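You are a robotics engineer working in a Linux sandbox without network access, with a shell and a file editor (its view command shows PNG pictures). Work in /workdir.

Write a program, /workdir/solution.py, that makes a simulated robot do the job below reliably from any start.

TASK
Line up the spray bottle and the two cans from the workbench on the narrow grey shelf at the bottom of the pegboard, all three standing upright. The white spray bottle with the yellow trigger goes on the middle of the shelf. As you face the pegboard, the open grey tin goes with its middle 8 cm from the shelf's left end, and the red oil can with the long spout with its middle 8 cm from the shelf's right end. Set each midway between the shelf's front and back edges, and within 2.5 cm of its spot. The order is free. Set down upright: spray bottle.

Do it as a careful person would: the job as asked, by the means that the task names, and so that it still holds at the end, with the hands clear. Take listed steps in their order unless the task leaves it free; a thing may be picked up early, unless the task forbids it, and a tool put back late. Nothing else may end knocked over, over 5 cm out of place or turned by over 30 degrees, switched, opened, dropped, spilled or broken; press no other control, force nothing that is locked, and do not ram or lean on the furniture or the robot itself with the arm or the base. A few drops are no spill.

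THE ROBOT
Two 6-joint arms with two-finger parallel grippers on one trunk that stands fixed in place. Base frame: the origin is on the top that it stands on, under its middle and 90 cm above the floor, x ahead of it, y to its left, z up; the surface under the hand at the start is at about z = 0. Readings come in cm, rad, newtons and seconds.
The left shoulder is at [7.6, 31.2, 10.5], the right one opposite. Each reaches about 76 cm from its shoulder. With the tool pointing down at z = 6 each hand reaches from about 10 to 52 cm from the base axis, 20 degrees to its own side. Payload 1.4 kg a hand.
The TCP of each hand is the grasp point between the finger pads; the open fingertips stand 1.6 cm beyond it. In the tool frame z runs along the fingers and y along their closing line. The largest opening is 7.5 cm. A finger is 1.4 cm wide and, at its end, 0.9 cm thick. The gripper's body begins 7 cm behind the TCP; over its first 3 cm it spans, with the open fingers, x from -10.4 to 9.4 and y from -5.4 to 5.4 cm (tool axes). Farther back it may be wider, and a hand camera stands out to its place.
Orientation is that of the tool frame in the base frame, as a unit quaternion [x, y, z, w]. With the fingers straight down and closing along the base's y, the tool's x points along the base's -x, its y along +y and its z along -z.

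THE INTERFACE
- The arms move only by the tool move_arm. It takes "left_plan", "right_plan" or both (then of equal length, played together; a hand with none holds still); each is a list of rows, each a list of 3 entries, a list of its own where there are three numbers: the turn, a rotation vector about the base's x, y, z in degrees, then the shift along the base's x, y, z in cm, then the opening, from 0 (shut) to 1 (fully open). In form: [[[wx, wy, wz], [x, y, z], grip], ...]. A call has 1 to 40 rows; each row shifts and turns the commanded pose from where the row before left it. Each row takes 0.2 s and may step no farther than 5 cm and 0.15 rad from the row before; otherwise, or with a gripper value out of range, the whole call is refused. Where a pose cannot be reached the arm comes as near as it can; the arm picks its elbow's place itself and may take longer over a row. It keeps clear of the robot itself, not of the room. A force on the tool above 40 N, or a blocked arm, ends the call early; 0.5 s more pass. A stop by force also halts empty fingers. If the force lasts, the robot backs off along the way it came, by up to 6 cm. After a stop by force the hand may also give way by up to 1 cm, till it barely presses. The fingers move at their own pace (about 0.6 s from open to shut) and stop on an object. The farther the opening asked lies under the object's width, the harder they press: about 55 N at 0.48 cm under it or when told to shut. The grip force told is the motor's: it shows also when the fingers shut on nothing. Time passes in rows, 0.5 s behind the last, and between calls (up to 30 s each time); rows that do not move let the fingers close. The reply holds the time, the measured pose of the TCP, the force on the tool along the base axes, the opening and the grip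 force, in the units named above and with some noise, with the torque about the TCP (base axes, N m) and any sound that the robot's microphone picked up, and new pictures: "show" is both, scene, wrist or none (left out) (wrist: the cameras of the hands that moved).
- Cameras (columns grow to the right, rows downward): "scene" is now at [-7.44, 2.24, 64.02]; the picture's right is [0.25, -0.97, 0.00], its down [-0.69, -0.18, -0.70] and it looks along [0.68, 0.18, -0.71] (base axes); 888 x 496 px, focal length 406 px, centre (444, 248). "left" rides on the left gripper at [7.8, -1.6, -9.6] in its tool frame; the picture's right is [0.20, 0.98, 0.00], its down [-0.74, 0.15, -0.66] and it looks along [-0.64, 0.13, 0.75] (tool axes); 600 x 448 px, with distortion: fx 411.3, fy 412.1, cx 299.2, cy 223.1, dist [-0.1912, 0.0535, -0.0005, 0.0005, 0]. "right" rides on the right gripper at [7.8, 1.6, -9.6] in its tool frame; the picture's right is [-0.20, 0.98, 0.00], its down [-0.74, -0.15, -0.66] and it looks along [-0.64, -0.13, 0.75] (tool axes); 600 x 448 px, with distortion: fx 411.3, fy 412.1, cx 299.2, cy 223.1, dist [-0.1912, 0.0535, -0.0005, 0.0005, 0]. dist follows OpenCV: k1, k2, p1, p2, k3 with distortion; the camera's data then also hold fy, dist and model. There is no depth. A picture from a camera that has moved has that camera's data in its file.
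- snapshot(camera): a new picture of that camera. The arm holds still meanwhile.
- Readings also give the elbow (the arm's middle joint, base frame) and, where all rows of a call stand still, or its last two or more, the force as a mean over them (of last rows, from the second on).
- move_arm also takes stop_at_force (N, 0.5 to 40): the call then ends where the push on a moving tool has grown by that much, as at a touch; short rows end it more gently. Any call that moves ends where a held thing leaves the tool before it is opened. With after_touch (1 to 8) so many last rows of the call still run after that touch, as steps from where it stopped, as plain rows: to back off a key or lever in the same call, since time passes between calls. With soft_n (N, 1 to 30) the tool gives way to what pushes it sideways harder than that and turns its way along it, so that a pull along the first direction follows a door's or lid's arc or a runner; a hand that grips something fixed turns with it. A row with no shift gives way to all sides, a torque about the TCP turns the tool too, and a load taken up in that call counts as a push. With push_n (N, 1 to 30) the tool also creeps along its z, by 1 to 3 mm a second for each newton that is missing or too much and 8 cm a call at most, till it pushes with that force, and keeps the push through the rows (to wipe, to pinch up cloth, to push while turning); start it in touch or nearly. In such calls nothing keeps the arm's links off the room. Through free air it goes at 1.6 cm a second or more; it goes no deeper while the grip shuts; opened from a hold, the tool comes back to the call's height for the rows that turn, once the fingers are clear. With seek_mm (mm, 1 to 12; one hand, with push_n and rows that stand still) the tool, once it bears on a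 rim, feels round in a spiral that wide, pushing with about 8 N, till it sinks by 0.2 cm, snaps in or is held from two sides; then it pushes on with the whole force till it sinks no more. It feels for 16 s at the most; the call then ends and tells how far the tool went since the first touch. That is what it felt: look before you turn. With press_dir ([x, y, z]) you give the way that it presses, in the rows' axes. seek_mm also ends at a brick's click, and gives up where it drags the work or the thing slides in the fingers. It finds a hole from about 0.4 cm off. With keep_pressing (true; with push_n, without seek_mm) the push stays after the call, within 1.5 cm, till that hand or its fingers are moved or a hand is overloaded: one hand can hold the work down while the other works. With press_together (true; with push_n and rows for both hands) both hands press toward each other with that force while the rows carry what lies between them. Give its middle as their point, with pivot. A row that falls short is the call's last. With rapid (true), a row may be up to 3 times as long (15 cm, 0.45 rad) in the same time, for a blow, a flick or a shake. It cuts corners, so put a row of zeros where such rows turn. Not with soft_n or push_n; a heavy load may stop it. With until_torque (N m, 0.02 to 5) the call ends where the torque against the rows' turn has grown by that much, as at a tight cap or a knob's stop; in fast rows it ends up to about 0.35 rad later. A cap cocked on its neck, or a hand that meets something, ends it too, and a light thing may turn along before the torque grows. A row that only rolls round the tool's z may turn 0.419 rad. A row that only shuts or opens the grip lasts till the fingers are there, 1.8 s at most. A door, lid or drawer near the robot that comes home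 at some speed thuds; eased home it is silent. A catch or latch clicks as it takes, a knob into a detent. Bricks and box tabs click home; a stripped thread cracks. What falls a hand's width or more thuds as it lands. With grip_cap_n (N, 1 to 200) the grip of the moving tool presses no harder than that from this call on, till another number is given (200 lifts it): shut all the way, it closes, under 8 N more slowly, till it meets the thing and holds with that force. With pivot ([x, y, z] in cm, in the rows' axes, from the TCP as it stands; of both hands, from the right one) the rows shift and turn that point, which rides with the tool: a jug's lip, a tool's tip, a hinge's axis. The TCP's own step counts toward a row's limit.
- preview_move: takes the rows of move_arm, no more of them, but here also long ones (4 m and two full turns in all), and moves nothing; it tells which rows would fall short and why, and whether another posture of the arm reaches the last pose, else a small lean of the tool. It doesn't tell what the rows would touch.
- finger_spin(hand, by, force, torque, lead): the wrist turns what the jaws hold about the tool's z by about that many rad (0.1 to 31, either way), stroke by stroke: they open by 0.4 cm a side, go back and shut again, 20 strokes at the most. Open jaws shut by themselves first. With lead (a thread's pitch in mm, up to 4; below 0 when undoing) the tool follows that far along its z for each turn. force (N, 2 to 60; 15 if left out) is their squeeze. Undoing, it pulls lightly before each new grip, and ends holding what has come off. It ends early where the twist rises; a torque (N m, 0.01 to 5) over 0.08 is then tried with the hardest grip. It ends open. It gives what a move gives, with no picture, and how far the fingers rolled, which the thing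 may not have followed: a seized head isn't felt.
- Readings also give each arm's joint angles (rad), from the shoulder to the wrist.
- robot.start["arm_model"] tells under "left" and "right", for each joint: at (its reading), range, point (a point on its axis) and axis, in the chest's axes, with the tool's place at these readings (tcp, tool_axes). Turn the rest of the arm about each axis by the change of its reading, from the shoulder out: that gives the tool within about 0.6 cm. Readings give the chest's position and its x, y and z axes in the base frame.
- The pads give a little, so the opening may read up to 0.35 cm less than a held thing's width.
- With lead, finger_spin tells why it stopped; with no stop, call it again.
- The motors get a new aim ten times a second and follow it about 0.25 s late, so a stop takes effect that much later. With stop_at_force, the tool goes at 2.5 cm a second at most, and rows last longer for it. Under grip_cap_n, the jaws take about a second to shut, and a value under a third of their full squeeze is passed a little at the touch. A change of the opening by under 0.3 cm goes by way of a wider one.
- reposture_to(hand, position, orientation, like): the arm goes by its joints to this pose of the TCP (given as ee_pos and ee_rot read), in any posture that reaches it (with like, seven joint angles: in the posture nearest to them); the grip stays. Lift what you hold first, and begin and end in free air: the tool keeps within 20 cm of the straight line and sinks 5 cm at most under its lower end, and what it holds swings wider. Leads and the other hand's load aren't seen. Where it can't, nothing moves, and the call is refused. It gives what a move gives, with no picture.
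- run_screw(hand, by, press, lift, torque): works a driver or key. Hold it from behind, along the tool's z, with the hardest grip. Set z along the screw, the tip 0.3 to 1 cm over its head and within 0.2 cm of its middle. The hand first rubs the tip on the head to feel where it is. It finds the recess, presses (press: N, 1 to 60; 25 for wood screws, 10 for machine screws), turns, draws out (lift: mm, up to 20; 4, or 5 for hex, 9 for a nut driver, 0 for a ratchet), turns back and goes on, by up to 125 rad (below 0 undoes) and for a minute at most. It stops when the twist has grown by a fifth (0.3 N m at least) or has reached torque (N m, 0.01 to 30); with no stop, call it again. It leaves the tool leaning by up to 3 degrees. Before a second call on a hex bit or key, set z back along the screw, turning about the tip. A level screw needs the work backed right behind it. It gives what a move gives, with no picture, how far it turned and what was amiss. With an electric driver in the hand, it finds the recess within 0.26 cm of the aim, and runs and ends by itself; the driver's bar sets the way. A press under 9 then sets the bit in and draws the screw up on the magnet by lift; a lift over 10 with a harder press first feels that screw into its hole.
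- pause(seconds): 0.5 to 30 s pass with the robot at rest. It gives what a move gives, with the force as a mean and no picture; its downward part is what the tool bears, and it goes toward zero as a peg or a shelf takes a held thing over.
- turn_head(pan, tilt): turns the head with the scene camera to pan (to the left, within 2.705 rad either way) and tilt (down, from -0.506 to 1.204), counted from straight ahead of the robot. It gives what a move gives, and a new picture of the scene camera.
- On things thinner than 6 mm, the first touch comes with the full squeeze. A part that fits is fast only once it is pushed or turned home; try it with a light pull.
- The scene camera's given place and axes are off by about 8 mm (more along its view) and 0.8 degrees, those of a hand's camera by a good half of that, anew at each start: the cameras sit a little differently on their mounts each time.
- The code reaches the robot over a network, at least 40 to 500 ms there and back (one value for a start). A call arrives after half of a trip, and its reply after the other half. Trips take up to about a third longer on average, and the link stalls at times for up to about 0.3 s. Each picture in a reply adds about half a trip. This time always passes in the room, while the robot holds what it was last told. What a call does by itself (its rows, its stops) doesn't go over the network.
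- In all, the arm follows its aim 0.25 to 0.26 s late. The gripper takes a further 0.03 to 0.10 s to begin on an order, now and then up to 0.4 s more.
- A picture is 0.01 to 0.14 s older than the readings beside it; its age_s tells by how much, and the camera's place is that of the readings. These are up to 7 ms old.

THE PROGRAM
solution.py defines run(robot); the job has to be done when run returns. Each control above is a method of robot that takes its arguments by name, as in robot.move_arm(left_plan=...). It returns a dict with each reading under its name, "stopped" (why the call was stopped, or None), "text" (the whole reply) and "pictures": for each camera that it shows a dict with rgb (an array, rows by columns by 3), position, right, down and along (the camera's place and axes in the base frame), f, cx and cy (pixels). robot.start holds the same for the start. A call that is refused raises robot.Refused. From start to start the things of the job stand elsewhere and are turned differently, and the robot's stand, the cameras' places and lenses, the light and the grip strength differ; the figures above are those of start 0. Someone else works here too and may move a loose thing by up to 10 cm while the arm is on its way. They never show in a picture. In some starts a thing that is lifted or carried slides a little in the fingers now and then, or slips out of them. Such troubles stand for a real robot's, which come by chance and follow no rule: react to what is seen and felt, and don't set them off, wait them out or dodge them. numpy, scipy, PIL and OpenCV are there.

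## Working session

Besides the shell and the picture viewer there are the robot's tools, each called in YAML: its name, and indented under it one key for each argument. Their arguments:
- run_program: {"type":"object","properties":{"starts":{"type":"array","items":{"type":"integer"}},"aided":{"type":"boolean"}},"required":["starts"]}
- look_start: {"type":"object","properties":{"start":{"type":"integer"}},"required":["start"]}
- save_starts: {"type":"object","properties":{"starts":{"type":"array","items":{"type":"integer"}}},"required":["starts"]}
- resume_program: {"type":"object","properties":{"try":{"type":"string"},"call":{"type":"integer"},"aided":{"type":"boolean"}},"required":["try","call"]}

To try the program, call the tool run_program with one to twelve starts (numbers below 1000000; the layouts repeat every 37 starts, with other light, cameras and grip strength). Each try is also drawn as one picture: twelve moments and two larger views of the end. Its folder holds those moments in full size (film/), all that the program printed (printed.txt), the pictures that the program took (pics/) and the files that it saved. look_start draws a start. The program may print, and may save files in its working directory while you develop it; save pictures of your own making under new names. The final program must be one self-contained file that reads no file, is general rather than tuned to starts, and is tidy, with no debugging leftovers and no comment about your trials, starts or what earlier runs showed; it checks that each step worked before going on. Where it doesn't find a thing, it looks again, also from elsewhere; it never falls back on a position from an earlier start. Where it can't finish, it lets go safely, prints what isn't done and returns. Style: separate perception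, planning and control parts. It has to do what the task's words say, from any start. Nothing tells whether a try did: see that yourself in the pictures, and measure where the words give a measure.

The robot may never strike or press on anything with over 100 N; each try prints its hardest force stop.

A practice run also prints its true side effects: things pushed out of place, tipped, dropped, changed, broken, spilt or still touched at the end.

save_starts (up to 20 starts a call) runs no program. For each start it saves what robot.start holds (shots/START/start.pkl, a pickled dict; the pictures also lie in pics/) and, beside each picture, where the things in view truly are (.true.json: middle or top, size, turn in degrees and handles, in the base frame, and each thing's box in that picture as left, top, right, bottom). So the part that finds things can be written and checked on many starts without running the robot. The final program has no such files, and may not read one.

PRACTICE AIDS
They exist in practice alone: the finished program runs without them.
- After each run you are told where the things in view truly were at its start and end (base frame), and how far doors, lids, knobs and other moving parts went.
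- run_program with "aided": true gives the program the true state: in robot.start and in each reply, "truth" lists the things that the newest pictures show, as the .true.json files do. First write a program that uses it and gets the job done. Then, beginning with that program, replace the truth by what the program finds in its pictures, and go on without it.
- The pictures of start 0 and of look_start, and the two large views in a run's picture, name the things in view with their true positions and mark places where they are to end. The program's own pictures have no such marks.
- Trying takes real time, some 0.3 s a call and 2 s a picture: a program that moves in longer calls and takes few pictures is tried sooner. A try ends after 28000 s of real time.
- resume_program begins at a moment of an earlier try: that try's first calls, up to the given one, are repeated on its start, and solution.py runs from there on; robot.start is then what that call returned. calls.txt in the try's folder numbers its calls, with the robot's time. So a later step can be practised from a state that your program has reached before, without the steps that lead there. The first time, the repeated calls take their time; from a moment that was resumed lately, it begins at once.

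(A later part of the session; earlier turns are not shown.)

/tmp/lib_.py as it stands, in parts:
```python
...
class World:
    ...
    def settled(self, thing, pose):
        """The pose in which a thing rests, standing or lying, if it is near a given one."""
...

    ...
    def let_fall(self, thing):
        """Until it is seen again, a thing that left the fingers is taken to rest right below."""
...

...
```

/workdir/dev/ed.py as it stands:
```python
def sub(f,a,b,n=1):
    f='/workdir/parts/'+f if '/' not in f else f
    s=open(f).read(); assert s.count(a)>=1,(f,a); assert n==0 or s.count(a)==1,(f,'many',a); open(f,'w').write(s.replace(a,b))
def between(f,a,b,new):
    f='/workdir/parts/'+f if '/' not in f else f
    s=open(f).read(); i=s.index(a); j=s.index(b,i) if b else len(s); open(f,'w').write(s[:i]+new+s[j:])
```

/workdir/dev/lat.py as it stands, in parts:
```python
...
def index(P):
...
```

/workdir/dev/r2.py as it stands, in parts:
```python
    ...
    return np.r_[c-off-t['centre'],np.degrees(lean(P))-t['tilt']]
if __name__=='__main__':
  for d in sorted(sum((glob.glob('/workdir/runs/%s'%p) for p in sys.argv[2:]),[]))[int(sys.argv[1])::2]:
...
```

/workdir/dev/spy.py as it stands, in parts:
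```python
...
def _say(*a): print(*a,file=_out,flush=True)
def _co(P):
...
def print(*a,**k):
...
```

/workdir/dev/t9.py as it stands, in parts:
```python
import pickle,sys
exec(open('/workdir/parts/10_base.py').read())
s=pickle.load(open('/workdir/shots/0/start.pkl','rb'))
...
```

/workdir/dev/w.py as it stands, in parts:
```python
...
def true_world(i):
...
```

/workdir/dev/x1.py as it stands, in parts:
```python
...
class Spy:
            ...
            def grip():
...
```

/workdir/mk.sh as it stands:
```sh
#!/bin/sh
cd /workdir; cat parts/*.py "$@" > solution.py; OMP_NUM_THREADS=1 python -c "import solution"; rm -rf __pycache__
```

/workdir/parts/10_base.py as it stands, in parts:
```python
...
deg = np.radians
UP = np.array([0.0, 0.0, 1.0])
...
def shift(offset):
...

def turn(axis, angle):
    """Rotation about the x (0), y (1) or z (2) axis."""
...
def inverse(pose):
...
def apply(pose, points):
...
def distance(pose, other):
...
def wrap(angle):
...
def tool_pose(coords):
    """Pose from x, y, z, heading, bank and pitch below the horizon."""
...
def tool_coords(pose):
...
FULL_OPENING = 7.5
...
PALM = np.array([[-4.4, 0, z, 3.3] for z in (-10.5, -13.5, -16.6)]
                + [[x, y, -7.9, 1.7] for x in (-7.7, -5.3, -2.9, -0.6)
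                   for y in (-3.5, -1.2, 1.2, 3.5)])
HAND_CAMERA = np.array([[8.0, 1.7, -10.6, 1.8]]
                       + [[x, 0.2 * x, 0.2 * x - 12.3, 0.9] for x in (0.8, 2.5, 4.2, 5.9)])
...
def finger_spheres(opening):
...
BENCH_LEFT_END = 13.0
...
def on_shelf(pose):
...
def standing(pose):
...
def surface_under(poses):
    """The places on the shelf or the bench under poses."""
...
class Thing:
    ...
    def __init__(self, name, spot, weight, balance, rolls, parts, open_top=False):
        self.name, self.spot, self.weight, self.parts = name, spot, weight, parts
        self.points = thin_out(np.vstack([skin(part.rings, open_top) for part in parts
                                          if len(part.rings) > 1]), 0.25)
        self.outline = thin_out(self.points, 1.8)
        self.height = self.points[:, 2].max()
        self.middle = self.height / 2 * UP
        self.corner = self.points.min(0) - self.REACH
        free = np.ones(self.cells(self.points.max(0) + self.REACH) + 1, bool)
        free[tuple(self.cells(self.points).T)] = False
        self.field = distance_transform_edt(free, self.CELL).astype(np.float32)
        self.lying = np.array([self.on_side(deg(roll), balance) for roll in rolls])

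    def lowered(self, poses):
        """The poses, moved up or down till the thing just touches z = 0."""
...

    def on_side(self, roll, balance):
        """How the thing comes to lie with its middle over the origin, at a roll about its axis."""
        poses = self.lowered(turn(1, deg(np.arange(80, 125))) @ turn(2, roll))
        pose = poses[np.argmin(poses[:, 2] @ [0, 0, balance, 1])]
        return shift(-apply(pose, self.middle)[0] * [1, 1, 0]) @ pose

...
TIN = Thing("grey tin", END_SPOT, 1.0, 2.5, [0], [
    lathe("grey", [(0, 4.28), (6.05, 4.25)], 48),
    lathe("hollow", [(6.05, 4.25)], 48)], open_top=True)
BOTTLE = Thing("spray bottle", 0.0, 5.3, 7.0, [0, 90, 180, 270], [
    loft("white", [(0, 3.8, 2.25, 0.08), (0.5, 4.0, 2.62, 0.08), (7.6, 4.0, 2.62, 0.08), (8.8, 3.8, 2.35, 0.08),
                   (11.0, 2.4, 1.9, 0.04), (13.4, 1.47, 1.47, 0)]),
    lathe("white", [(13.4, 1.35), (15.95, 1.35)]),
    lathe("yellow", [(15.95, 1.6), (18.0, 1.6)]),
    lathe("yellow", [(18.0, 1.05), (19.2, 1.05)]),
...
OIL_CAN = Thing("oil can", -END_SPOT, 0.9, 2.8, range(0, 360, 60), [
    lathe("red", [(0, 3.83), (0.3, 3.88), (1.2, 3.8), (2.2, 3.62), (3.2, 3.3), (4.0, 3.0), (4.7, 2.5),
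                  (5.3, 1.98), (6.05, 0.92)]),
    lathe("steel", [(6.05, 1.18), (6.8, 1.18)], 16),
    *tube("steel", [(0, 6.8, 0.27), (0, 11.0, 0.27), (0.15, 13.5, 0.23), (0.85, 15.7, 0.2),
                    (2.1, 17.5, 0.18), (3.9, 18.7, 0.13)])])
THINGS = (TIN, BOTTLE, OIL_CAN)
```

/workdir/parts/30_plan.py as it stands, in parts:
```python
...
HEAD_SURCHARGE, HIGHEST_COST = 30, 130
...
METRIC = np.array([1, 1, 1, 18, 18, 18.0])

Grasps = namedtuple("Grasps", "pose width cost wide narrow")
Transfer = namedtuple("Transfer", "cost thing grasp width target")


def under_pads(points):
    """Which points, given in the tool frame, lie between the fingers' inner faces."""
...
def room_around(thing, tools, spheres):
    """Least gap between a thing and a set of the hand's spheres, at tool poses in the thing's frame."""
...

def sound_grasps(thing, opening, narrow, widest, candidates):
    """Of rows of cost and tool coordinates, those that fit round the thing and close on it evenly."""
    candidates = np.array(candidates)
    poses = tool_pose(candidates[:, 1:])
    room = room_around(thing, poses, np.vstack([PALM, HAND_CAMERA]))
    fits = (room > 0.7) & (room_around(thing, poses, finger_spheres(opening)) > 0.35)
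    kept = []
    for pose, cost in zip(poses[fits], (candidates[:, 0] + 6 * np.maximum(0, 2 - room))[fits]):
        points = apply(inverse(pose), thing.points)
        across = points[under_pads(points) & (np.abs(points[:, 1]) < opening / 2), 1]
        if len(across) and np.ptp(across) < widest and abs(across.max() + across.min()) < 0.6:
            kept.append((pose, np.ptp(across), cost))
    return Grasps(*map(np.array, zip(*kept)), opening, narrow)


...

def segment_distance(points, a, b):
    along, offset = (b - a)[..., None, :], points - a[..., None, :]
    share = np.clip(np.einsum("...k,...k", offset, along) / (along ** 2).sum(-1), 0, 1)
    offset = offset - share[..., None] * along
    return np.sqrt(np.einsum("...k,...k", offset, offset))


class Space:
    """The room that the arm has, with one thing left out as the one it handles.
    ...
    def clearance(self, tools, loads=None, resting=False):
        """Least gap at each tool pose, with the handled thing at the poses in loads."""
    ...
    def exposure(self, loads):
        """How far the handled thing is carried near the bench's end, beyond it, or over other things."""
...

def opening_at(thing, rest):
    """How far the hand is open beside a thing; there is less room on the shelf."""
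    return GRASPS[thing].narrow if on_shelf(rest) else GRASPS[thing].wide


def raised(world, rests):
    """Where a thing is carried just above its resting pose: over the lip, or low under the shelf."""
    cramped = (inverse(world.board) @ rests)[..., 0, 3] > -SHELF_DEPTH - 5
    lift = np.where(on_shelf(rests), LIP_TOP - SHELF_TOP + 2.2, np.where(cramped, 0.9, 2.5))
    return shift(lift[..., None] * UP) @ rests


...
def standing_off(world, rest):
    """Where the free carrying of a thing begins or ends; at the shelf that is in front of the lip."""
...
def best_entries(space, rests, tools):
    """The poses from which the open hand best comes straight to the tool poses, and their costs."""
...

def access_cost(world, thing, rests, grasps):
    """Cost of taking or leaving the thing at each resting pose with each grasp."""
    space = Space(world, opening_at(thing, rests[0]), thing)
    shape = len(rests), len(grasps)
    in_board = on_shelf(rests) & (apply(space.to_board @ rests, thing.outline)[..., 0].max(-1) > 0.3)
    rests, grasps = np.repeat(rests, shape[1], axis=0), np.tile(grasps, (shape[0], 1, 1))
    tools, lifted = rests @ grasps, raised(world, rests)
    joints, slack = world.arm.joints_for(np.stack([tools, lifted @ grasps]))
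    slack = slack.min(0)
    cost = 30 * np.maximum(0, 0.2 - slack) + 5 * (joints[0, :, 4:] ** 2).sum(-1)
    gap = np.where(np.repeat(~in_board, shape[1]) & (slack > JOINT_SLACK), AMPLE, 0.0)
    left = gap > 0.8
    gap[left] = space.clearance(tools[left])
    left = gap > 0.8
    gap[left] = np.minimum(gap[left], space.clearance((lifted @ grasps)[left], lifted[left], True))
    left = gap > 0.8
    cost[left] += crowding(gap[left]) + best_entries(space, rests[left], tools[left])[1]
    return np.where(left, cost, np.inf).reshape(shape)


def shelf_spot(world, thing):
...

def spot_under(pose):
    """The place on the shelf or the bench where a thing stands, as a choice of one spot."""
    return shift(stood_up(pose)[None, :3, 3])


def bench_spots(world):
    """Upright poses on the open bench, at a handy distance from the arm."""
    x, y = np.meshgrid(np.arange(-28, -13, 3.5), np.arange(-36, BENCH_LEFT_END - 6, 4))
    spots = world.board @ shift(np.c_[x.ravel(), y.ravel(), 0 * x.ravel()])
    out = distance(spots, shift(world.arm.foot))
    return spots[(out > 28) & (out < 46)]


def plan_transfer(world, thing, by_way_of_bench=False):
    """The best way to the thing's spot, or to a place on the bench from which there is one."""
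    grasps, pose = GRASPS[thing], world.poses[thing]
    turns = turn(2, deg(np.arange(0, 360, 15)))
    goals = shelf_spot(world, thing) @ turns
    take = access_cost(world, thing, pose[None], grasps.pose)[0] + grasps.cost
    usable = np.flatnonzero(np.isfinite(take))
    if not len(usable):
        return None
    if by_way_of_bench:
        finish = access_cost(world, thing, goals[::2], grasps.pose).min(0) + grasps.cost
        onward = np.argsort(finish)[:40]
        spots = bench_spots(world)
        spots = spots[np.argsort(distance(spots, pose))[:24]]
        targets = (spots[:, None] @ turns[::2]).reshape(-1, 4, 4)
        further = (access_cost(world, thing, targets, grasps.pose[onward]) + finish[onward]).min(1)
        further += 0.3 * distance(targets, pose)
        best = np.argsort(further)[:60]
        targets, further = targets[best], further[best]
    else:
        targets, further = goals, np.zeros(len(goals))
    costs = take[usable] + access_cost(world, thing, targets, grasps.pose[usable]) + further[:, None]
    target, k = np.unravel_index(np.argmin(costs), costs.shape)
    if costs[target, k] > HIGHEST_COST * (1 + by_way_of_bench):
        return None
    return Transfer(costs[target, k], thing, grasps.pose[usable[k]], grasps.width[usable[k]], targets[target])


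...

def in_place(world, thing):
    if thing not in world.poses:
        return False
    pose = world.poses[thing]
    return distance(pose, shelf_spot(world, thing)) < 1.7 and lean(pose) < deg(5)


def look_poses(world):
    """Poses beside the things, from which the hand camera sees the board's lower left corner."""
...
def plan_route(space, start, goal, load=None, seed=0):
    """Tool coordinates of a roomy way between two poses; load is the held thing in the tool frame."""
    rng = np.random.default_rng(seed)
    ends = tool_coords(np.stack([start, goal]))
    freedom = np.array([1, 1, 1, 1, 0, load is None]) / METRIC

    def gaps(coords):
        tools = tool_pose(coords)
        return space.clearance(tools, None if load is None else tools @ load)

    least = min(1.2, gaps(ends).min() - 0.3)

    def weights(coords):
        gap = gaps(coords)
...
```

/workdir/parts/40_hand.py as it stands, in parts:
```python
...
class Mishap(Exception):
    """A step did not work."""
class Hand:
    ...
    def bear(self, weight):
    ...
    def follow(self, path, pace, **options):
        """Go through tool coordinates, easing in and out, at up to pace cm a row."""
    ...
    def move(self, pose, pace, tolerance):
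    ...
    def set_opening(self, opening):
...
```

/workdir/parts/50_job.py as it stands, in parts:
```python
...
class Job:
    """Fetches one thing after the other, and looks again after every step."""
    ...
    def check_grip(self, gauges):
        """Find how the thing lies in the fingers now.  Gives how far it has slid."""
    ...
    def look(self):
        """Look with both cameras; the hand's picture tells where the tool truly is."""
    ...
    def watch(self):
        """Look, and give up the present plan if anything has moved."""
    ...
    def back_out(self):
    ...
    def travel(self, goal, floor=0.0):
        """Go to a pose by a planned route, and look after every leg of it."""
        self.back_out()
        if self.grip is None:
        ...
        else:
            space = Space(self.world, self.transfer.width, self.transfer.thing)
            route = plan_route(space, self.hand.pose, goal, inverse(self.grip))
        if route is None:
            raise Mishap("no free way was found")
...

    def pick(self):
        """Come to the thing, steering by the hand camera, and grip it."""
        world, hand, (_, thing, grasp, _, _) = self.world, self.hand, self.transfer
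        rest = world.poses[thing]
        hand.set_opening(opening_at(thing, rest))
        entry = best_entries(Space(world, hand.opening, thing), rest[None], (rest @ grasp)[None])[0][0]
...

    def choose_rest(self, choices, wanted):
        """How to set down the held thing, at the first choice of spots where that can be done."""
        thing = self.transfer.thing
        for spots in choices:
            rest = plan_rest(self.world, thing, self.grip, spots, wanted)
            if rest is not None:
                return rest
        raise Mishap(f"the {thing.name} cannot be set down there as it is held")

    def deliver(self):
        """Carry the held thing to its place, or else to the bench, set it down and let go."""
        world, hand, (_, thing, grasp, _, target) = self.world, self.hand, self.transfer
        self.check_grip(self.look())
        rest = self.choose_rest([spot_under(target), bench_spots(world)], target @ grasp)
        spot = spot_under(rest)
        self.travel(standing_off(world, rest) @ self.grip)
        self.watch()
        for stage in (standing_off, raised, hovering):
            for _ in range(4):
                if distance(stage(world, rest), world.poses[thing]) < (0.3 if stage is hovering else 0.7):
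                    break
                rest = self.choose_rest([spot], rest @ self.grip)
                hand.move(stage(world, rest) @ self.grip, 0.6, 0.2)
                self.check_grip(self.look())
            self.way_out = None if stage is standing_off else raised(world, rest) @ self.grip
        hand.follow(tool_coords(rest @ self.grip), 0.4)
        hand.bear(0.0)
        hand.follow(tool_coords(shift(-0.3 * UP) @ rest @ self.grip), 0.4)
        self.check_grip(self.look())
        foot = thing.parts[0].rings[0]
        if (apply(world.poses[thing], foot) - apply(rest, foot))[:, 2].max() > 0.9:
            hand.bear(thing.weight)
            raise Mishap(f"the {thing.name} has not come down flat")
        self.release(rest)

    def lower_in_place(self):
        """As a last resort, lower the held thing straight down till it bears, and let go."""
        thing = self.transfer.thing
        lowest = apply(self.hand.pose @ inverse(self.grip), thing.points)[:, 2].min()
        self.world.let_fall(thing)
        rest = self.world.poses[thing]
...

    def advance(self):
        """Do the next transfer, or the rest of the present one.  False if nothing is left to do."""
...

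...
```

View /workdir/v/a.png

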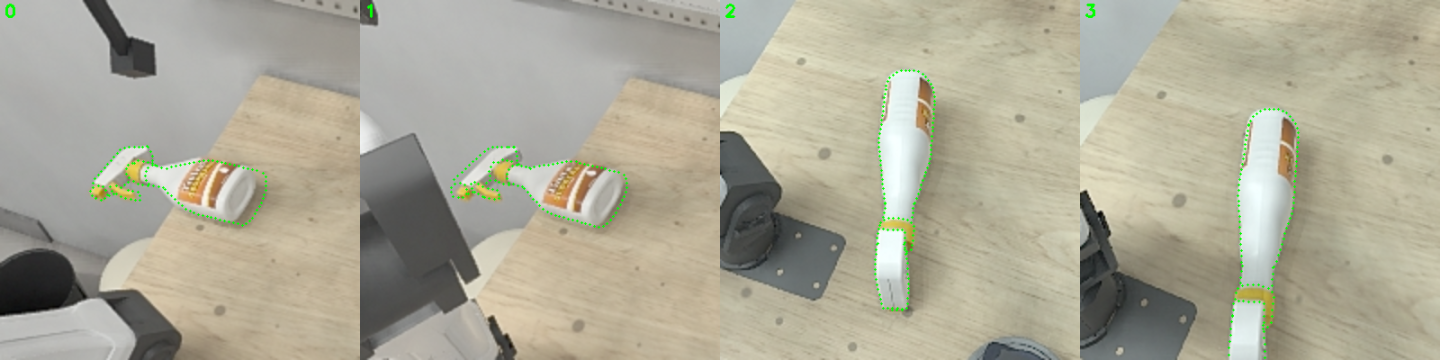

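View /workdir/runs/016_start29/film.png

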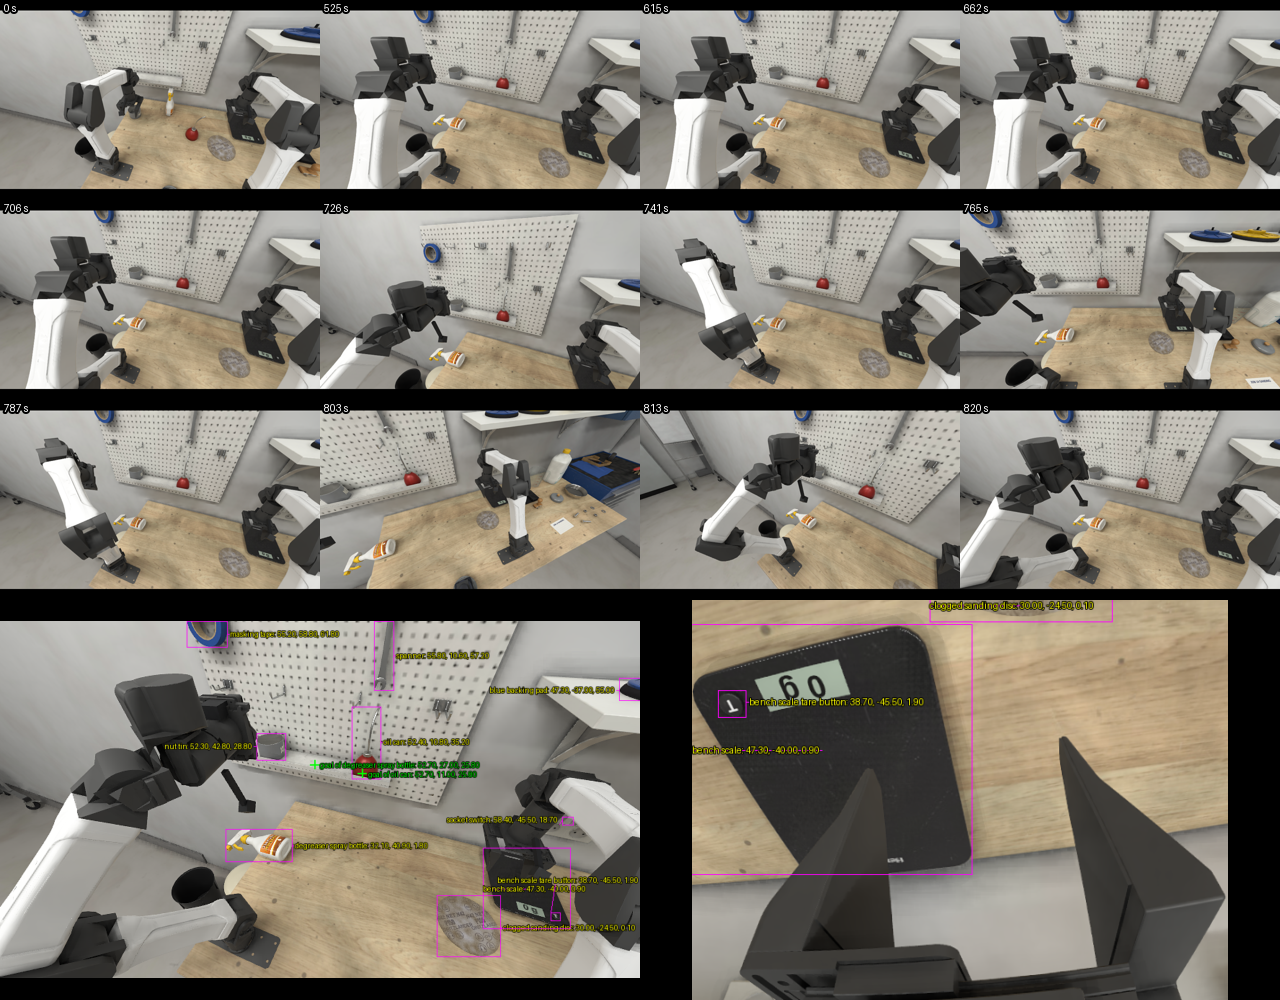

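```bash
cd /workdir/dev && cat > /tmp/e.py <<'EOF'
from ed import *
f='30_plan.py'
sub(f,'''Grasps = namedtuple("Grasps", "pose width cost wide narrow")
Transfer = namedtuple("Transfer", "cost thing grasp width target")
''','''# A hold is a way to grip a thing: tool poses in the thing's frame with their costs, the width that
# is gripped, the hand's opening on the bench and on the shelf, and whether it is good for a high lift.
Hold = namedtuple("Hold", "thing grasps costs width wide narrow firm")
Transfer = namedtuple("Transfer", "cost thing hold grasp target")
''')
between(f,'def sound_grasps(','def segment_distance(','''def sound_hold(thing, wide, narrow, widest, candidates, firm=True):
    """Of rows of cost and tool coordinates, those that fit round the thing and close on it evenly.

    Each is also tried with the hand rolled over, which serves for a thing that lies.
    """
    candidates = np.array(candidates)
    poses = np.concatenate([tool_pose(candidates[:, 1:]) @ turn(2, roll) for roll in (0, np.pi)])
    room = room_around(thing, poses, np.vstack([PALM, HAND_CAMERA]))
    fits = (room > 0.7) & (room_around(thing, poses, finger_spheres(wide)) > 0.35)
    kept = []
    for pose, cost in zip(poses[fits], (np.tile(candidates[:, 0], 2) + 6 * np.maximum(0, 2 - room))[fits]):
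        points = apply(inverse(pose), thing.points)
        across = points[under_pads(points) & (np.abs(points[:, 1]) < wide / 2), 1]
        if len(across) and np.ptp(across) < widest and abs(across.max() + across.min()) < 0.6:
            kept.append((pose, cost, np.ptp(across)))
    grasps, costs, widths = map(np.array, zip(*kept))
    return Hold(thing, grasps, costs, widths.max(), wide, narrow, firm)


def tin_holds():
    """The wall is pinched from above the rim, the deeper the better."""
    candidates = []
    for course, side, depth, pitch in itertools.product(
            deg(np.arange(0, 360, 15)), (-1, 1), (0.7, 1.2, 1.7), deg([27, 30, 33, 36, 39, 42, 45, 60])):
        # The pads cross the rim this far ahead of the TCP and behind it; the wall is held midway.
        ahead = 1.55 * np.cos(pitch) + 0.5 * np.sin(pitch)
        behind = (depth + 0.8 / np.cos(pitch)) / np.tan(pitch)
        place = apply(turn(2, course), np.array([(behind - ahead) / 2, 4.0 * side, TIN.height - depth]))[0]
        candidates.append([20 * max(0, deg(45) - pitch) + 7 * (1.7 - depth), *place, course, 0, pitch])
    return [sound_hold(TIN, 4.2, 3.2, 1.3, candidates)]


def bottle_holds():
    """The neck is held under the collar, which bars a slide, or else the head; the trigger stays free."""
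    def neck(cost, height, courses, pitches):
        return [[cost + 0.2 * abs(pitch + 10) + 10 * abs(np.sin(2 * course)), -0.7 * np.cos(course),
                 -0.7 * np.sin(course), height - 0.01 * pitch, course, 0, deg(pitch)]
                for course, pitch in itertools.product(deg(courses), pitches)]

    def head(*places):
        return [[HEAD_SURCHARGE + cost + 0.1 * abs(pitch - 15), x, 0, z, course, 0, deg(pitch)]
                for (cost, x, z), course, pitch in itertools.product(
                    places, (0, np.pi), (-10, 0, 10, 20, 30, 45, 60))]

    lengthwise = neck(0, 13.8, [-8, 0, 8, 160, 180, 200], (-20, -15, -10, -5, 0, 10))
    crosswise = neck(2 * HEAD_SURCHARGE, 14.3, [-105, -90, -75, 75, 90, 105, 180], (-20, -10, 0, 10, 20, 30))
    return [sound_hold(BOTTLE, FULL_OPENING, 6.0, 3.0, lengthwise + head((0, -0.8, 21.0), (4, 0.4, 21.0))),
            sound_hold(BOTTLE, 4.4, 4.4, 3.4, crosswise),
            sound_hold(BOTTLE, FULL_OPENING, 6.0, 3.0, head((6, -2.0, 20.9), (16, -3.2, 20.8)), firm=False)]


def oil_can_holds():
    """The straight part of the spout is pinched."""
    return [sound_hold(OIL_CAN, 6.5, 3.2, 0.9, [
        [2 * (z - 9.5) + 0.1 * abs(pitch - 20), 0, 0, z, course, 0, deg(pitch)]
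        for course, z, pitch in itertools.product(
            deg(np.arange(0, 360, 15)), (9.5, 10.5, 11.5), (10, 15, 20, 30, 45))])]


HOLDS = {TIN: tin_holds(), BOTTLE: bottle_holds(), OIL_CAN: oil_can_holds()}


''')
between(f,'def opening_at(','def raised(','''def opening_at(hold, rest):
    """How far the hand is open beside a thing; there is less room on the shelf."""
    return hold.narrow if on_shelf(rest) else hold.wide


''')
sub(f,'''def access_cost(world, thing, rests, grasps):
    """Cost of taking or leaving the thing at each resting pose with each grasp."""
    space = Space(world, opening_at(thing, rests[0]), thing)
''','''def access_cost(world, hold, rests, grasps):
    """Cost of taking or leaving a thing at each resting pose with each grasp."""
    thing = hold.thing
    space = Space(world, opening_at(hold, rests[0]), thing)
''')
between(f,'def spot_under(','def in_place(','''def spot_under(pose):
    """The place on the shelf or the bench under a pose, as a choice of one spot."""
    return surface_under(pose[None])


def bench_spots(world):
    """Places on the open bench, at a handy distance from the arm."""
    x, y = np.meshgrid(np.arange(-28, -13, 3.5), np.arange(-36, BENCH_LEFT_END - 6, 4))
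    spots = surface_under(world.board @ shift(np.c_[x.ravel(), y.ravel(), 0 * x.ravel()]))
    out = distance(spots, shift(world.arm.foot))
    return spots[(out > 28) & (out < 46)]


def turned(spots, stance, step):
    """The stance at each of the spots, turned every way."""
    return (spots[:, None] @ turn(2, deg(np.arange(0, 360, step))) @ stance).reshape(-1, 4, 4)


class Targets:
    """Poses in which a thing may be left, each with the cost of the rest of its way."""

    def __init__(self, world, thing, poses, costs):
        best = np.argsort(costs)[:min(np.isfinite(costs).sum(), 300)]
        self.world, self.thing, self.poses, self.costs = world, thing, poses[best], costs[best]
        self.firm_only = on_shelf(poses[0])
        self.holds = [hold for hold in HOLDS[thing] if hold.firm or not self.firm_only]

    def leaving(self, hold, grasps):
        """For each grasp, the best target and its cost."""
        count = max(24, 12000 // len(grasps))
        costs = access_cost(self.world, hold, self.poses[:count], grasps) + self.costs[:count, None]
        return self.poses[np.argmin(costs, axis=0)], costs.min(0)

    def best_transfer(self, pose):
        transfers = []
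        for hold in self.holds:
            take = access_cost(self.world, hold, pose[None], hold.grasps)[0] + hold.costs
            usable = np.isfinite(take)
            if usable.any() and len(self.poses):
                targets, costs = self.leaving(hold, hold.grasps[usable])
                transfers += [Transfer(cost, self.thing, hold, grasp, target) for cost, grasp, target
                              in zip(take[usable] + costs, hold.grasps[usable], targets)]
        return min(transfers, key=lambda transfer: transfer.cost, default=None)

    def onward_costs(self, poses):
        """The cost of the way from each of the poses to the best target."""
        totals = [np.full(len(poses), np.inf)]
        for hold in self.holds if len(self.poses) else []:
            leave = self.leaving(hold, hold.grasps)[1] + hold.costs
            best = np.argsort(leave)[:40]
            totals.append((access_cost(self.world, hold, poses, hold.grasps[best]) + leave[best]).min(1))
        return np.min(totals, axis=0)


def transfers(world, thing):
    """The best next move of a thing on its way to the shelf: straight there, then with ever more stopovers.

    At a stopover it stands on the bench, or still lies there, but turned a handier way.
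    """
    pose = world.poses[thing]
    goals = turned(shelf_spot(world, thing)[None], np.eye(4), 15)
    targets = Targets(world, thing, goals, np.zeros(len(goals)))
    yield targets.best_transfer(pose)
    below = shift(apply(pose, thing.middle)[0] * [1, 1, 0])
    spots = bench_spots(world)
    spots = spots[np.argsort(distance(spots, below))[:24]]
    lying = thing.lying[np.argmax(thing.lying[:, 2, :3] @ pose[2, :3])]
    for stance in (np.eye(4), np.eye(4) if standing(pose) else lying):
        stops = turned(spots, stance, 30)
        costs = targets.onward_costs(stops) + 0.3 * distance(stops, pose) + 3 * Space(world, 0, thing).exposure(stops)
        targets = Targets(world, thing, stops, costs)
        yield targets.best_transfer(pose)


def choose_transfer(world, things):
    """Of the things that need the fewest moves, the best next move; None if there is none."""
    for moves, options in enumerate(zip(*(transfers(world, thing) for thing in things)), 1):
        options = [option for option in options if option and option.cost < moves * HIGHEST_COST]
        if options:
            return min(options, key=lambda option: option.cost)
    return None


def plan_rest(world, hold, grip, spots, stance, wanted):
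    """How best to set down a thing at one of the spots, in a stance and with the tool near a wanted pose.

    The grip is the tool's pose in the thing's frame.  Where the wrist cannot
    hold the thing level, it comes down with a slight tilt.
    """
    tilts = deg(np.arange(-12, 13, 3))
    ahead = turn(2, -tool_coords(stance @ grip)[3]) @ shift(-stance[:3, 3]) @ stance
    rests = np.concatenate([turned(spots, tilted, 5) for tilted in hold.thing.lowered(turn(1, tilts) @ ahead)])
    tools = rests @ grip
    costs = (access_cost(world, hold, rests, grip[None])[:, 0] + 100 * np.abs(tilts).repeat(len(rests) // len(tilts))
             + 40 * np.abs(wrap(tool_coords(tools)[:, 3] - tool_coords(wanted)[3])) + distance(tools, wanted))
    return rests[np.argmin(costs)] if np.isfinite(costs.min()) else None


''')
sub(f,'''    freedom = np.array([1, 1, 1, 1, 0, load is None]) / METRIC
''','''    bearings = np.arctan2(*(ends[:, :2] - space.arm.foot[:2]).T[::-1])
    ends[:, 3] = bearings + wrap(ends[:, 3] - bearings)
    freedom = np.array([1, 1, 1, 1, 0, load is None or np.ptp(ends[:, 5]) > 0.5]) / METRIC
''')
f='50_job.py'
sub(f,'''        world, hand, (_, thing, grasp, _, _) = self.world, self.hand, self.transfer
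        rest = world.poses[thing]
        hand.set_opening(opening_at(thing, rest))''','''        world, hand, (_, thing, hold, grasp, _) = self.world, self.hand, self.transfer
        rest = world.poses[thing]
        hand.set_opening(opening_at(hold, rest))''')
sub(f,'self.transfer.width, self.transfer.thing)','self.transfer.hold.width, self.transfer.thing)')
between(f,'    def choose_rest(','    def advance(','''    def choose_rest(self, choices, wanted):
        """How to set down the held thing, by the first choice of spots and stance that can be met."""
        for spots, stance in choices:
            rest = plan_rest(self.world, self.transfer.hold, self.grip, spots, stance, wanted)
            if rest is not None:
                return rest, (spot_under(rest), stance)
        raise Mishap(f"the {self.transfer.thing.name} cannot be set down there as it is held")

    def deliver(self):
        """Carry the held thing to its place, or else to the bench, set it down and let go."""
        world, hand, (_, thing, _, grasp, target) = self.world, self.hand, self.transfer
        self.check_grip(self.look())
        spots, held = bench_spots(world), world.settled(thing, world.poses[thing])
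        rest, choice = self.choose_rest([(spot_under(target), target), (spots, np.eye(4)), (spots, held)],
                                        target @ grasp)
        self.travel(standing_off(world, rest) @ self.grip)
        self.watch()
        for stage in (standing_off, raised, hovering):
            for _ in range(4):
                if distance(stage(world, rest), world.poses[thing]) < (0.3 if stage is hovering else 0.7):
                    break
                rest, _ = self.choose_rest([choice], rest @ self.grip)
                hand.move(stage(world, rest) @ self.grip, 0.6, 0.2)
                self.check_grip(self.look())
            self.way_out = None if stage is standing_off else raised(world, rest) @ self.grip
        hand.follow(tool_coords(rest @ self.grip), 0.4)
        hand.bear(0.0)
        hand.follow(tool_coords(shift(-0.3 * UP) @ rest @ self.grip), 0.4)
        self.check_grip(self.look())
        foot = thing.parts[0].rings[0]
        if (apply(world.poses[thing], foot) - apply(rest, foot))[:, 2].max() > 0.9:
            hand.bear(thing.weight)
            raise Mishap(f"the {thing.name} has not come down flat")
        self.release()

    def lower_in_place(self):
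        """As a last resort, lower the held thing straight down till it bears, and let go."""
        thing = self.transfer.thing
        lowest = apply(self.hand.pose @ inverse(self.grip), thing.points)[:, 2].min()
        self.world.let_fall(thing)
        drop = lowest - surface_under(self.world.poses[thing])[2, 3]
        with suppress(Mishap):
            self.hand.follow(tool_coords(shift(-drop * UP) @ self.hand.pose), 0.5, stop_at_force=20)
        self.hand.bear(0.0)
        self.release()

    def release(self):
        world, hand, thing = self.world, self.hand, self.transfer.thing
        rest = world.settled(thing, world.poses[thing])
        hand.set_opening(opening_at(self.transfer.hold, rest))
        self.grip, world.poses[thing] = None, rest
        self.way_out = best_entries(Space(world, hand.opening, thing), rest[None], hand.pose[None])[0][0]

''')
EOF
PYTHONPATH=. python /tmp/e.py && ../mk.sh && cat > p1.py <<'EOF'
import time; t0=time.time()
from w import *
np.set_printoptions(suppress=True,precision=1,linewidth=200)
def co(P):
    c=tool_coords(P); c[3:]=np.degrees(c[3:]); return c
def pinfo(space,path,load):
    if path is None: return 'NO ROUTE'
    L=np.vstack([np.linspace(a,b,20) for a,b in zip(path,path[1:])]); T=tool_pose(L)
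    g=space.clearance(T,None if load is None else T@load)
    return 'n%d l%2.0f %.1f/%.1f/%.1f'%(len(path),np.linalg.norm(np.diff(path,axis=0)*METRIC,axis=1).sum(),g[0],g.min(),g[-1])
def simulate(w,todo,routes=True):
    home=look_poses(w)[0]; out=[]
    for _ in range(7):
        if not todo: break
        t0=time.time(); p=choose_transfer(w,todo)
        if not p: out.append('   STUCK %s %.0fs'%([t.name for t in todo],time.time()-t0)); break
        t1=time.time(); th=p.thing
        pick=w.poses[th]@p.grasp; op=opening_at(p.hold,w.poses[th]); place=p.target@p.grasp
        s=' %-4s%s h%d %2.0f %.0fs '%(th.name[:3],' ' if on_shelf(p.target) else 'STG' if standing(p.target) else 'LIE',[h is p.hold for h in HOLDS[th]].index(True),p.cost,t1-t0)+str(co(p.grasp).round(1)[[0,2,3,5]])+str(co(pick)[3:].round())+str(co(place).round())
        if routes:
            sp=Space(w,op); ent=best_entries(Space(w,op,th),w.poses[th][None],pick[None])[0][0]; r1=plan_route(sp,home,ent)
            sp2=Space(w,p.hold.width,th)
            r2=plan_route(sp2,standing_off(w,w.poses[th])@p.grasp,standing_off(w,p.target)@p.grasp,inverse(p.grasp))
            s+=' | '+pinfo(sp,r1,None)+' | '+pinfo(sp2,r2,inverse(p.grasp))
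        w.poses[th]=p.target; out.append(s)
        if on_shelf(p.target): todo.remove(th)
    return out
if __name__=='__main__':
  print('import %.1f'%(time.time()-t0),[[len(h.grasps) for h in HOLDS[t]] for t in THINGS],[[h.width.round(1) for h in HOLDS[t]] for t in THINGS])
  for i in (map(int,sys.argv[1:]) if sys.argv[1:] else range(37)):
    w,s=true_world(i); out=simulate(w,list(THINGS),False)
    print(i,*[l for l in out if 'spr' in l or 'STUCK' in l or 'STG' in l],sep='\n  ' if len(out)>3 else ' ')
EOF
OMP_NUM_THREADS=1 python p1.py
```

```text
import 1.3 [[960], [61, 38, 44], [575]] [[np.float64(1.0)], [np.float64(3.0), np.float64(3.2), np.float64(2.3)], [np.float64(0.9)]]
0  spr   h0 43 0s [-0.8 21.  -0.  10. ][ 5.  0. 10.][47. 27. 47. -0.  0. 10.]
1  spr   h0 45 0s [-0.8 21.  -0.  10. ][-0.  0. 10.][47. 32. 47. -0.  0. 10.]
2  spr   h0 45 0s [-0.8 21.  -0.  -0. ][-0.  0. -0.][52. 27. 47. -0.  0. -0.]
3
   spr STG h0 92 1s [-0.8 21.  -0.  45. ][-0.  0. 45.][ 31.  14.  21. -30.   0.  45.]
   spr   h0 41 0s [-0.8 21.  -0.  -0. ][-30.   0.  -0.][ 47.  22.  47. -15.   0.  -0.]
4  spr   h0 43 0s [-0.8 21.  -0.  -0. ][-0.  0. -0.][52. 27. 47. -0.  0. -0.]
5
   spr STG h2 123 1s [ -3.2  20.8  -0.  -10. ][ -0.   0. -10.][ 41.  12.  21. -30.   0. -10.]
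   spr   h0 43 0s [ -0.8  21.   -0.  -10. ][-30.   0. -10.][ 52.  22.  47.  -0.   0. -10.]
6
   spr STG h0 93 1s [-0.8 21.  -0.  45. ][-0.  0. 45.][ 31.  16.  21. -30.   0.  45.]
   spr   h0 41 0s [-0.8 21.  -0.  10. ][-30.   0.  10.][47. 32. 47. -0.  0. 10.]
7  spr   h0 45 0s [-0.8 21.  -0.  -0. ][ 1.  0. -0.][52. 37. 47. -0.  0. -0.]
8  spr   h0 44 0s [-0.8 21.  -0.  -0. ][-0.  0. -0.][ 47.  22.  47. -15.   0.  -0.]
9  spr   h0 44 0s [-0.8 21.  -0.  -0. ][-0.  0. -0.][ 47.  22.  47. -15.   0.  -0.]
10  spr   h0 44 0s [-0.8 21.  -0.  10. ][-0.  0. 10.][47. 27. 47. -0.  0. 10.]
11  spr   h0 43 0s [-0.8 21.  -0.  -0. ][-0.  0. -0.][52. 37. 47. -0.  0. -0.]
12  spr   h0 42 0s [-0.8 21.  -0.  -0. ][-0.  0. -0.][52. 37. 47. -0.  0. -0.]
13  spr   h0 44 0s [-0.8 21.  -0.  -0. ][-0.  0. -0.][47. 42. 47. 15.  0. -0.]
14  spr   h0 45 0s [-0.8 21.  -0.  -0. ][-0.  0. -0.][47. 42. 47. 15.  0. -0.]
15  spr   h0 48 0s [-0.8 21.  -0.  -0. ][-1.  0. -0.][52. 37. 47. -0.  0. -0.]
16  spr   h0 60 0s [-0.8 21.  -0.  -0. ][-0.  0. -0.][52. 27. 47. -0.  0. -0.]
17  spr   h0 44 0s [-0.8 21.  -0.  10. ][-0.  0. 10.][47. 27. 47. -0.  0. 10.]
18  spr   h0 43 0s [-0.8 21.  -0.  -0. ][-0.  0. -0.][52. 27. 47. -0.  0. -0.]
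19  spr   h0 44 0s [-0.8 21.  -0.  -0. ][-0.  0. -0.][ 52.  22.  47. -15.   0.  -0.]
20  spr   h0 44 0s [-0.8 21.  -0.  -0. ][-0.  0. -0.][52. 27. 47. -0.  0. -0.]
21  spr   h0 43 0s [ -0.8  21.   -0.  -10. ][ -0.   0. -10.][ 52.  37.  47.  -0.   0. -10.]
22
   spr STG h2 96 1s [ -2.   20.9  -0.  -10. ][ -0.   0. -10.][ 37.  12.  21. -30.   0. -10.]
   spr   h0 42 0s [-0.8 21.  -0.  -0. ][-30.   0.  -0.][47. 27. 47. -0.  0. -0.]
23  spr   h0 43 0s [-0.8 21.  -0.  -0. ][-0.  0. -0.][52. 37. 47. -0.  0. -0.]
24  spr   h0 43 0s [-0.8 21.  -0.  -0. ][-0.  0. -0.][52. 27. 47. -0.  0. -0.]
25  spr   h0 44 0s [-0.8 21.  -0.  -0. ][-0.  0. -0.][52. 27. 47. -0.  0. -0.]
26  spr   h0 47 0s [ -0.8  21.   -0.  -10. ][ -0.   0. -10.][ 47.  42.  47.  15.   0. -10.]
27  spr   h0 43 0s [-0.8 21.  -0.  10. ][-0.  0. 10.][47. 32. 47. -0.  0. 10.]
28
   spr STG h0 103 1s [ 0.4 21.  -0.  45. ][-0.  0. 45.][ 32.  14.  21. -30.   0.  45.]
   spr   h0 41 0s [-0.8 21.  -0.  -0. ][-30.   0.  -0.][ 47.  22.  47. -15.   0.  -0.]
29
   spr STG h2 97 1s [ -2.   20.9  -0.  -10. ][ -0.   0. -10.][ 38.   8.  21. -30.   0. -10.]
   spr   h0 41 0s [-0.8 21.  -0.  -0. ][-30.   0.  -0.][52. 27. 47. -0.  0. -0.]
30  spr   h0 46 0s [-0.8 21.  -0.  10. ][-0.  0. 10.][47. 32. 47. -0.  0. 10.]
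31  spr   h0 43 0s [-0.8 21.  -0.  -0. ][-0.  0. -0.][52. 37. 47. -0.  0. -0.]
32
   spr STG h2 94 1s [ -2.   20.9  -0.  -10. ][ -0.   0. -10.][ 38.   8.  21. -30.   0. -10.]
   spr   h0 41 0s [-0.8 21.  -0.  -0. ][-30.   0.  -0.][52. 27. 47. -0.  0. -0.]
33
   spr STG h2 107 1s [ -3.2  20.8  -0.  -10. ][ -0.   0. -10.][ 36.  12.  21. -30.   0. -10.]
   spr   h0 43 0s [-0.8 21.  -0.  -0. ][-30.   0.  -0.][ 47.  22.  47. -15.   0.  -0.]
34
   spr STG h0 82 1s [-0.8 21.  -0.  45. ][-0.  0. 45.][33. 41. 21. 30.  0. 45.]
   spr   h0 42 0s [-0.8 21.  -0.  -0. ][30.  0. -0.][52. 37. 47. -0.  0. -0.]
35  spr   h0 54 0s [ -0.8  21.   -0.  -10. ][ -0.   0. -10.][ 52.  27.  47.  -0.   0. -10.]
36  spr   h0 45 0s [-0.8 21.  -0.  10. ][-0.  0. 10.][47. 32. 47. -0.  0. 10.]
```

```bash
cd /workdir/dev && cat > p5.py <<'EOF'
from p1 import *
rng=np.random.default_rng(int(sys.argv[2])); th=THINGS[int(sys.argv[1])]; N=int(sys.argv[3]); routes=len(sys.argv)>4
for k in range(N):
    i=rng.integers(37); w,s=true_world(i)
    for t in THINGS: w.poses[t]=shelf_spot(w,t)
    while True:
        j=rng.integers(len(th.lying)); yaw=rng.uniform(-180,180); xy=[rng.uniform(-36,-8),rng.uniform(-30,9),0]
        P=w.board@shift(xy)@turn(2,deg(yaw))@th.lying[j]; pts=apply(P,th.outline)
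        if np.linalg.norm((pts-w.arm.foot)[:,:2],axis=1).min()>7 and apply(inverse(w.board),pts)[:,0].max()<1: break
    w.poses[th]=P; m=apply(P,th.middle)[0]; b=np.degrees(np.arctan2(m[1]-30,m[0]-6))
    print('#',i,'stance',j,'mid',m[:2].round(),'r %.0f'%np.hypot(m[1]-30,m[0]-6),'rel yaw %.0f'%np.degrees(wrap(deg(yaw-b))),*simulate(w,[th],routes),sep='\n' if 0 else ' ')
EOF
OMP_NUM_THREADS=1 python p5.py 1 0 30 | sed 's/ spr/\n      /g;s/  */ /g' | cut -c1-130
```

```text
# 31 stance 2 mid [23. 8.] r 28 rel yaw -30 
 h0 10 0s [ 0.7 13.9 180. -10. ][-83. -0. 75.][ 52. 37. 40. 30. 0. -10.]
# 6 stance 3 mid [34. 30.] r 28 rel yaw 148 
 STG h1 140 1s [ -0. 14. -90. 150.][-31. 0. 60.][ 38. 27. 14. -120. 0. 150.] 
 h0 46 0s [-0.8 21. -0. -0. ][-30. 0. -0.][47. 32. 47. -0. 0. -0.]
# 23 stance 2 mid [45. 7.] r 45 rel yaw -173 
 STG h0 128 1s [ -0.8 21. -0. 135. ][-23. 0. 50.][ 44. 9. 21. -150. 0. 135.] 
 h0 66 0s [ 0.4 21. 180. -0. ][30. 0. -0.][53. 37. 47. 30. 0. -0.]
# 14 stance 3 mid [37. 19.] r 33 rel yaw -148 
 STG h1 141 1s [ -0. 14. -90. 150.][12. 0. 60.][ 35. 10. 14. -150. 0. 150.] 
 h0 44 0s [-0.8 21. -0. -0. ][-60. 0. -0.][47. 42. 47. 15. 0. -0.]
# 3 stance 3 mid [25. 8.] r 29 rel yaw 63 
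 h1 71 0s [ -0. 14.4 90. -10. ][15. -0. 80.][ 47. 22. 40. -0. 0. -10.]
# 14 stance 0 mid [35. 37.] r 30 rel yaw -149 
 STG h0 98 1s [-0.8 21. -0. 30. ][-135. 0. 120.][35. 46. 21. 30. 0. 30.] 
 h0 41 0s [-0.8 21. -0. -0. ][30. 0. -0.][47. 42. 47. 15. 0. -0.]
# 9 stance 2 mid [45. 30.] r 39 rel yaw -42 
 h1 81 0s [ 0.2 14.4 -105. -10. ][-24. 74. 61.][ 47. 22. 40. 0. 0. -10.]
# 14 stance 2 mid [36. 27.] r 30 rel yaw 60 
 h0 35 0s [ 0.7 14. 160. -20. ][ 52. -20. 65.][ 47. 42. 40. 10. 0. -20.]
# 32 stance 0 mid [36. 9.] r 37 rel yaw 114 
 h0 28 0s [ -0.7 13.9 -8. -10. ][80. -8. 80.][ 52. 27. 40. -8. 0. -10.]
# 15 stance 1 mid [48. 21.] r 43 rel yaw 152 STUCK ['spray bottle'] 2s
# 24 stance 2 mid [38. 10.] r 38 rel yaw -33 
 h0 16 0s [ 0.7 14. -160. -15. ][-62. 20. 70.][ 52. 27. 40. -25. 0. -15.]
# 28 stance 1 mid [23. 16.] r 22 rel yaw 179 
 LIE h1 218 3s [ -0. 14.3 90. -180. ][-40. 0. 90.][ 25. 12. 3. -30. 0. 90.] 
 STG h1 141 1s [ -0. 14.1 90. 160. ][-30. -0. 70.][ 32. 15. 14. 90. 0. 160.] 
 h0 47 0s [-0.8 21. -0. -0. ][-0. 0. -0.][ 47. 22. 47. -15. 0. -0.]
# 1 stance 0 mid [39. 11.] r 38 rel yaw 149 
 STG h0 125 1s [ -0.8 21. -180. 135. ][-60. -0. 45.][ 28. 9. 21. 90. 0. 135.] 
 h0 51 0s [-0.8 21. -0. 10. ][-90. 0. 10.][47. 32. 47. -0. 0. 10.]
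# 29 stance 3 mid [31. 3.] r 37 rel yaw -112 
 h1 83 0s [ -0. 14.4 90. -10. ][-159. -0. 80.][ 52. 27. 40. -0. 0. -10.]
# 31 stance 1 mid [28. 9.] r 31 rel yaw 150 
 STG h1 142 1s [ -0. 14.1 90. 160. ][-73. -0. 70.][ 37. 14. 14. 90. 0. 160.] 
 h0 45 0s [-0.8 21. -0. -0. ][-0. 0. -0.][52. 37. 47. -0. 0. -0.]
# 21 stance 1 mid [24. 30.] r 18 rel yaw -107 
 h1 78 0s [ -0. 14.3 -90. -0. ][-109. 0. 90.][52. 37. 40. -0. 0. -0.]
# 33 stance 1 mid [22. 29.] r 16 rel yaw 66 
 h1 71 0s [ -0. 14.4 -90. -10. ][62. 0. 80.][ 47. 22. 40. -0. 0. -10.]
# 1 stance 1 mid [34. 38.] r 29 rel yaw -158 
 STG h1 141 1s [ -0. 14. 90. 150.][38. -0. 60.][ 38. 33. 14. 120. 0. 150.] 
 h0 46 0s [-0.8 21. -0. -0. ][30. 0. -0.][47. 32. 47. -0. 0. -0.]
# 15 stance 1 mid [36. 24.] r 30 rel yaw 176 
 STG h1 139 1s [ -0. 14. 90. 150.][-16. -0. 60.][ 40. 34. 14. 120. 0. 150.] 
 h0 44 0s [-0.8 21. -0. -0. ][30. 0. -0.][52. 37. 47. -0. 0. -0.]
# 34 stance 3 mid [37. 38.] r 31 rel yaw -15 STUCK ['spray bottle'] 2s
# 28 stance 0 mid [37. 28.] r 31 rel yaw 87 
 STG h0 100 1s [-0.8 21. -0. 30. ][ 84. 0. 120.][ 35. 14. 21. -30. 0. 30.] 
 h0 41 0s [-0.8 21. -0. -0. ][-30. 0. -0.][ 47. 22. 47. -15. 0. -0.]
# 15 stance 0 mid [48. 45.] r 44 rel yaw 63 
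 STG h1 185 1s [ -0.2 14.2 105. 170. ][-98. 75. 80.][ 40. 37. 14. 135. 0. 170.] 
 h0 43 0s [-0.8 21. -0. -0. ][30. 0. -0.][52. 37. 47. -0. 0. -0.]
# 4 stance 3 mid [49. 34.] r 43 rel yaw 125 STUCK ['spray bottle'] 2s
# 0 stance 1 mid [42. 29.] r 36 rel yaw 172 STUCK ['spray bottle'] 2s
# 5 stance 0 mid [44. 28.] r 38 rel yaw -93 STUCK ['spray bottle'] 3s
# 17 stance 3 mid [29. 33.] r 23 rel yaw 6 
 h1 76 0s [ -0. 14.5 90. -20. ][14. -0. 70.][ 47. 27. 40. -15. 0. -20.]
# 9 stance 2 mid [34. -7.] r 46 rel yaw 136 
 STG h2 136 1s [ -2. 20.9 180. 45. ][ 84. -0. 130.][ 29. -12. 21. -60. 0. 45.] 
 h0 50 0s [ 0.4 21. 180. -0. ][-60. 0. -0.][48. 22. 47. 30. 0. -0.]
# 1 stance 3 mid [38. 22.] r 33 rel yaw -160 
 STG h1 140 1s [ -0. 14. -90. 150.][ 6. 0. 60.][ 38. 27. 14. -120. 0. 150.] 
 h0 46 0s [-0.8 21. -0. -0. ][-30. 0. -0.][47. 32. 47. -0. 0. -0.]
# 26 stance 3 mid [40. 15.] r 38 rel yaw -132 
 STG h1 144 1s [ -0. 14. -90. 150.][24. 0. 60.][ 35. 10. 14. -150. 0. 150.] 
 h0 44 0s [-0.8 21. -0. -0. ][-60. 0. -0.][47. 42. 47. 15. 0. -0.]
# 34 stance 1 mid [28. 42.] r 25 rel yaw -114 
 h1 82 0s [ -0. 14.3 -90. -0. ][-87. 0. 90.][52. 37. 40. -0. 0. -0.]
```

```bash
cd /workdir/dev && cat > /tmp/e.py <<'EOF'
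from ed import *
f='30_plan.py'
sub(f,'[-105, -90, -75, 75, 90, 105, 180], (-20, -10, 0, 10, 20, 30))','[-120, -105, -90, -75, -60, 60, 75, 90, 105, 120, 180],\n                     range(-30, 40, 10))')
sub(f,'''    cost = 30 * np.maximum(0, 0.2 - slack) + 5 * (joints[0, :, 4:] ** 2).sum(-1)
''','''    twist = thing.weight * (np.cross(apply(rests, thing.balance[None])[:, 0] - tools[:, :3, 3], UP) * tools[:, :3, 1]).sum(-1)
    cost = 30 * np.maximum(0, 0.2 - slack) + 5 * (joints[0, :, 4:] ** 2).sum(-1) + 0.02 * twist ** 2
''')
f='10_base.py'
sub(f,'''        self.middle = self.height / 2 * UP
''','''        self.middle, self.balance = self.height / 2 * UP, balance * UP
''')
sub(f,'self.on_side(deg(roll), balance)','self.on_side(deg(roll))')
sub(f,'def on_side(self, roll, balance):','def on_side(self, roll):')
sub(f,'poses[:, 2] @ [0, 0, balance, 1]','apply(poses, self.balance[None])[:, 0, 2]')
EOF
PYTHONPATH=. python /tmp/e.py && cat > tip.py <<'EOF'

# ---- dev: lay a thing on its side first
_choose2=choose_transfer; _T={'done':False}
def choose_transfer(w,things):
    if _T['done']: return _choose2(w,things if not ONLY else [t for t in things if t is _T['th']])
    _T['done']=True; rng=np.random.default_rng(int(abs(w.poses[TIN][0,3])*1000)); th=_T['th']=THINGS[rng.choice(WHICH)]
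    for _ in range(30):
        st=th.lying[rng.choice(STANCES) if th is BOTTLE else rng.integers(len(th.lying))]; sp=bench_spots(w); stops=turned(sp,st,30); stops=stops[rng.permutation(len(stops))[:40]]
        p=Targets(w,th,stops,3*Space(w,0,th).exposure(stops)+rng.uniform(0,40,len(stops))).best_transfer(w.poses[th])
        if p and p.cost<260: break
    _say('== transfer',p.thing.name,'cost %.0f'%p.cost,_co(w.poses[p.thing]@p.grasp),'->',_co(p.target@p.grasp)); return p
_rel=Job.release
def _release(self):
    _rel(self)
    if not standing(self.world.poses[self.transfer.thing]) and not _T.get('forgot'):
        _T['forgot']=True; self.back_out(); del self.world.poses[self.transfer.thing]
Job.release=_release
MOST_MISHAPS=4
EOF
echo 'WHICH=[1]; STANCES=[1,3]; ONLY=True' > /tmp/cfg.py; ../mk.sh dev/spy.py dev/tip.py /tmp/cfg.py
```

```text
(no output)
```

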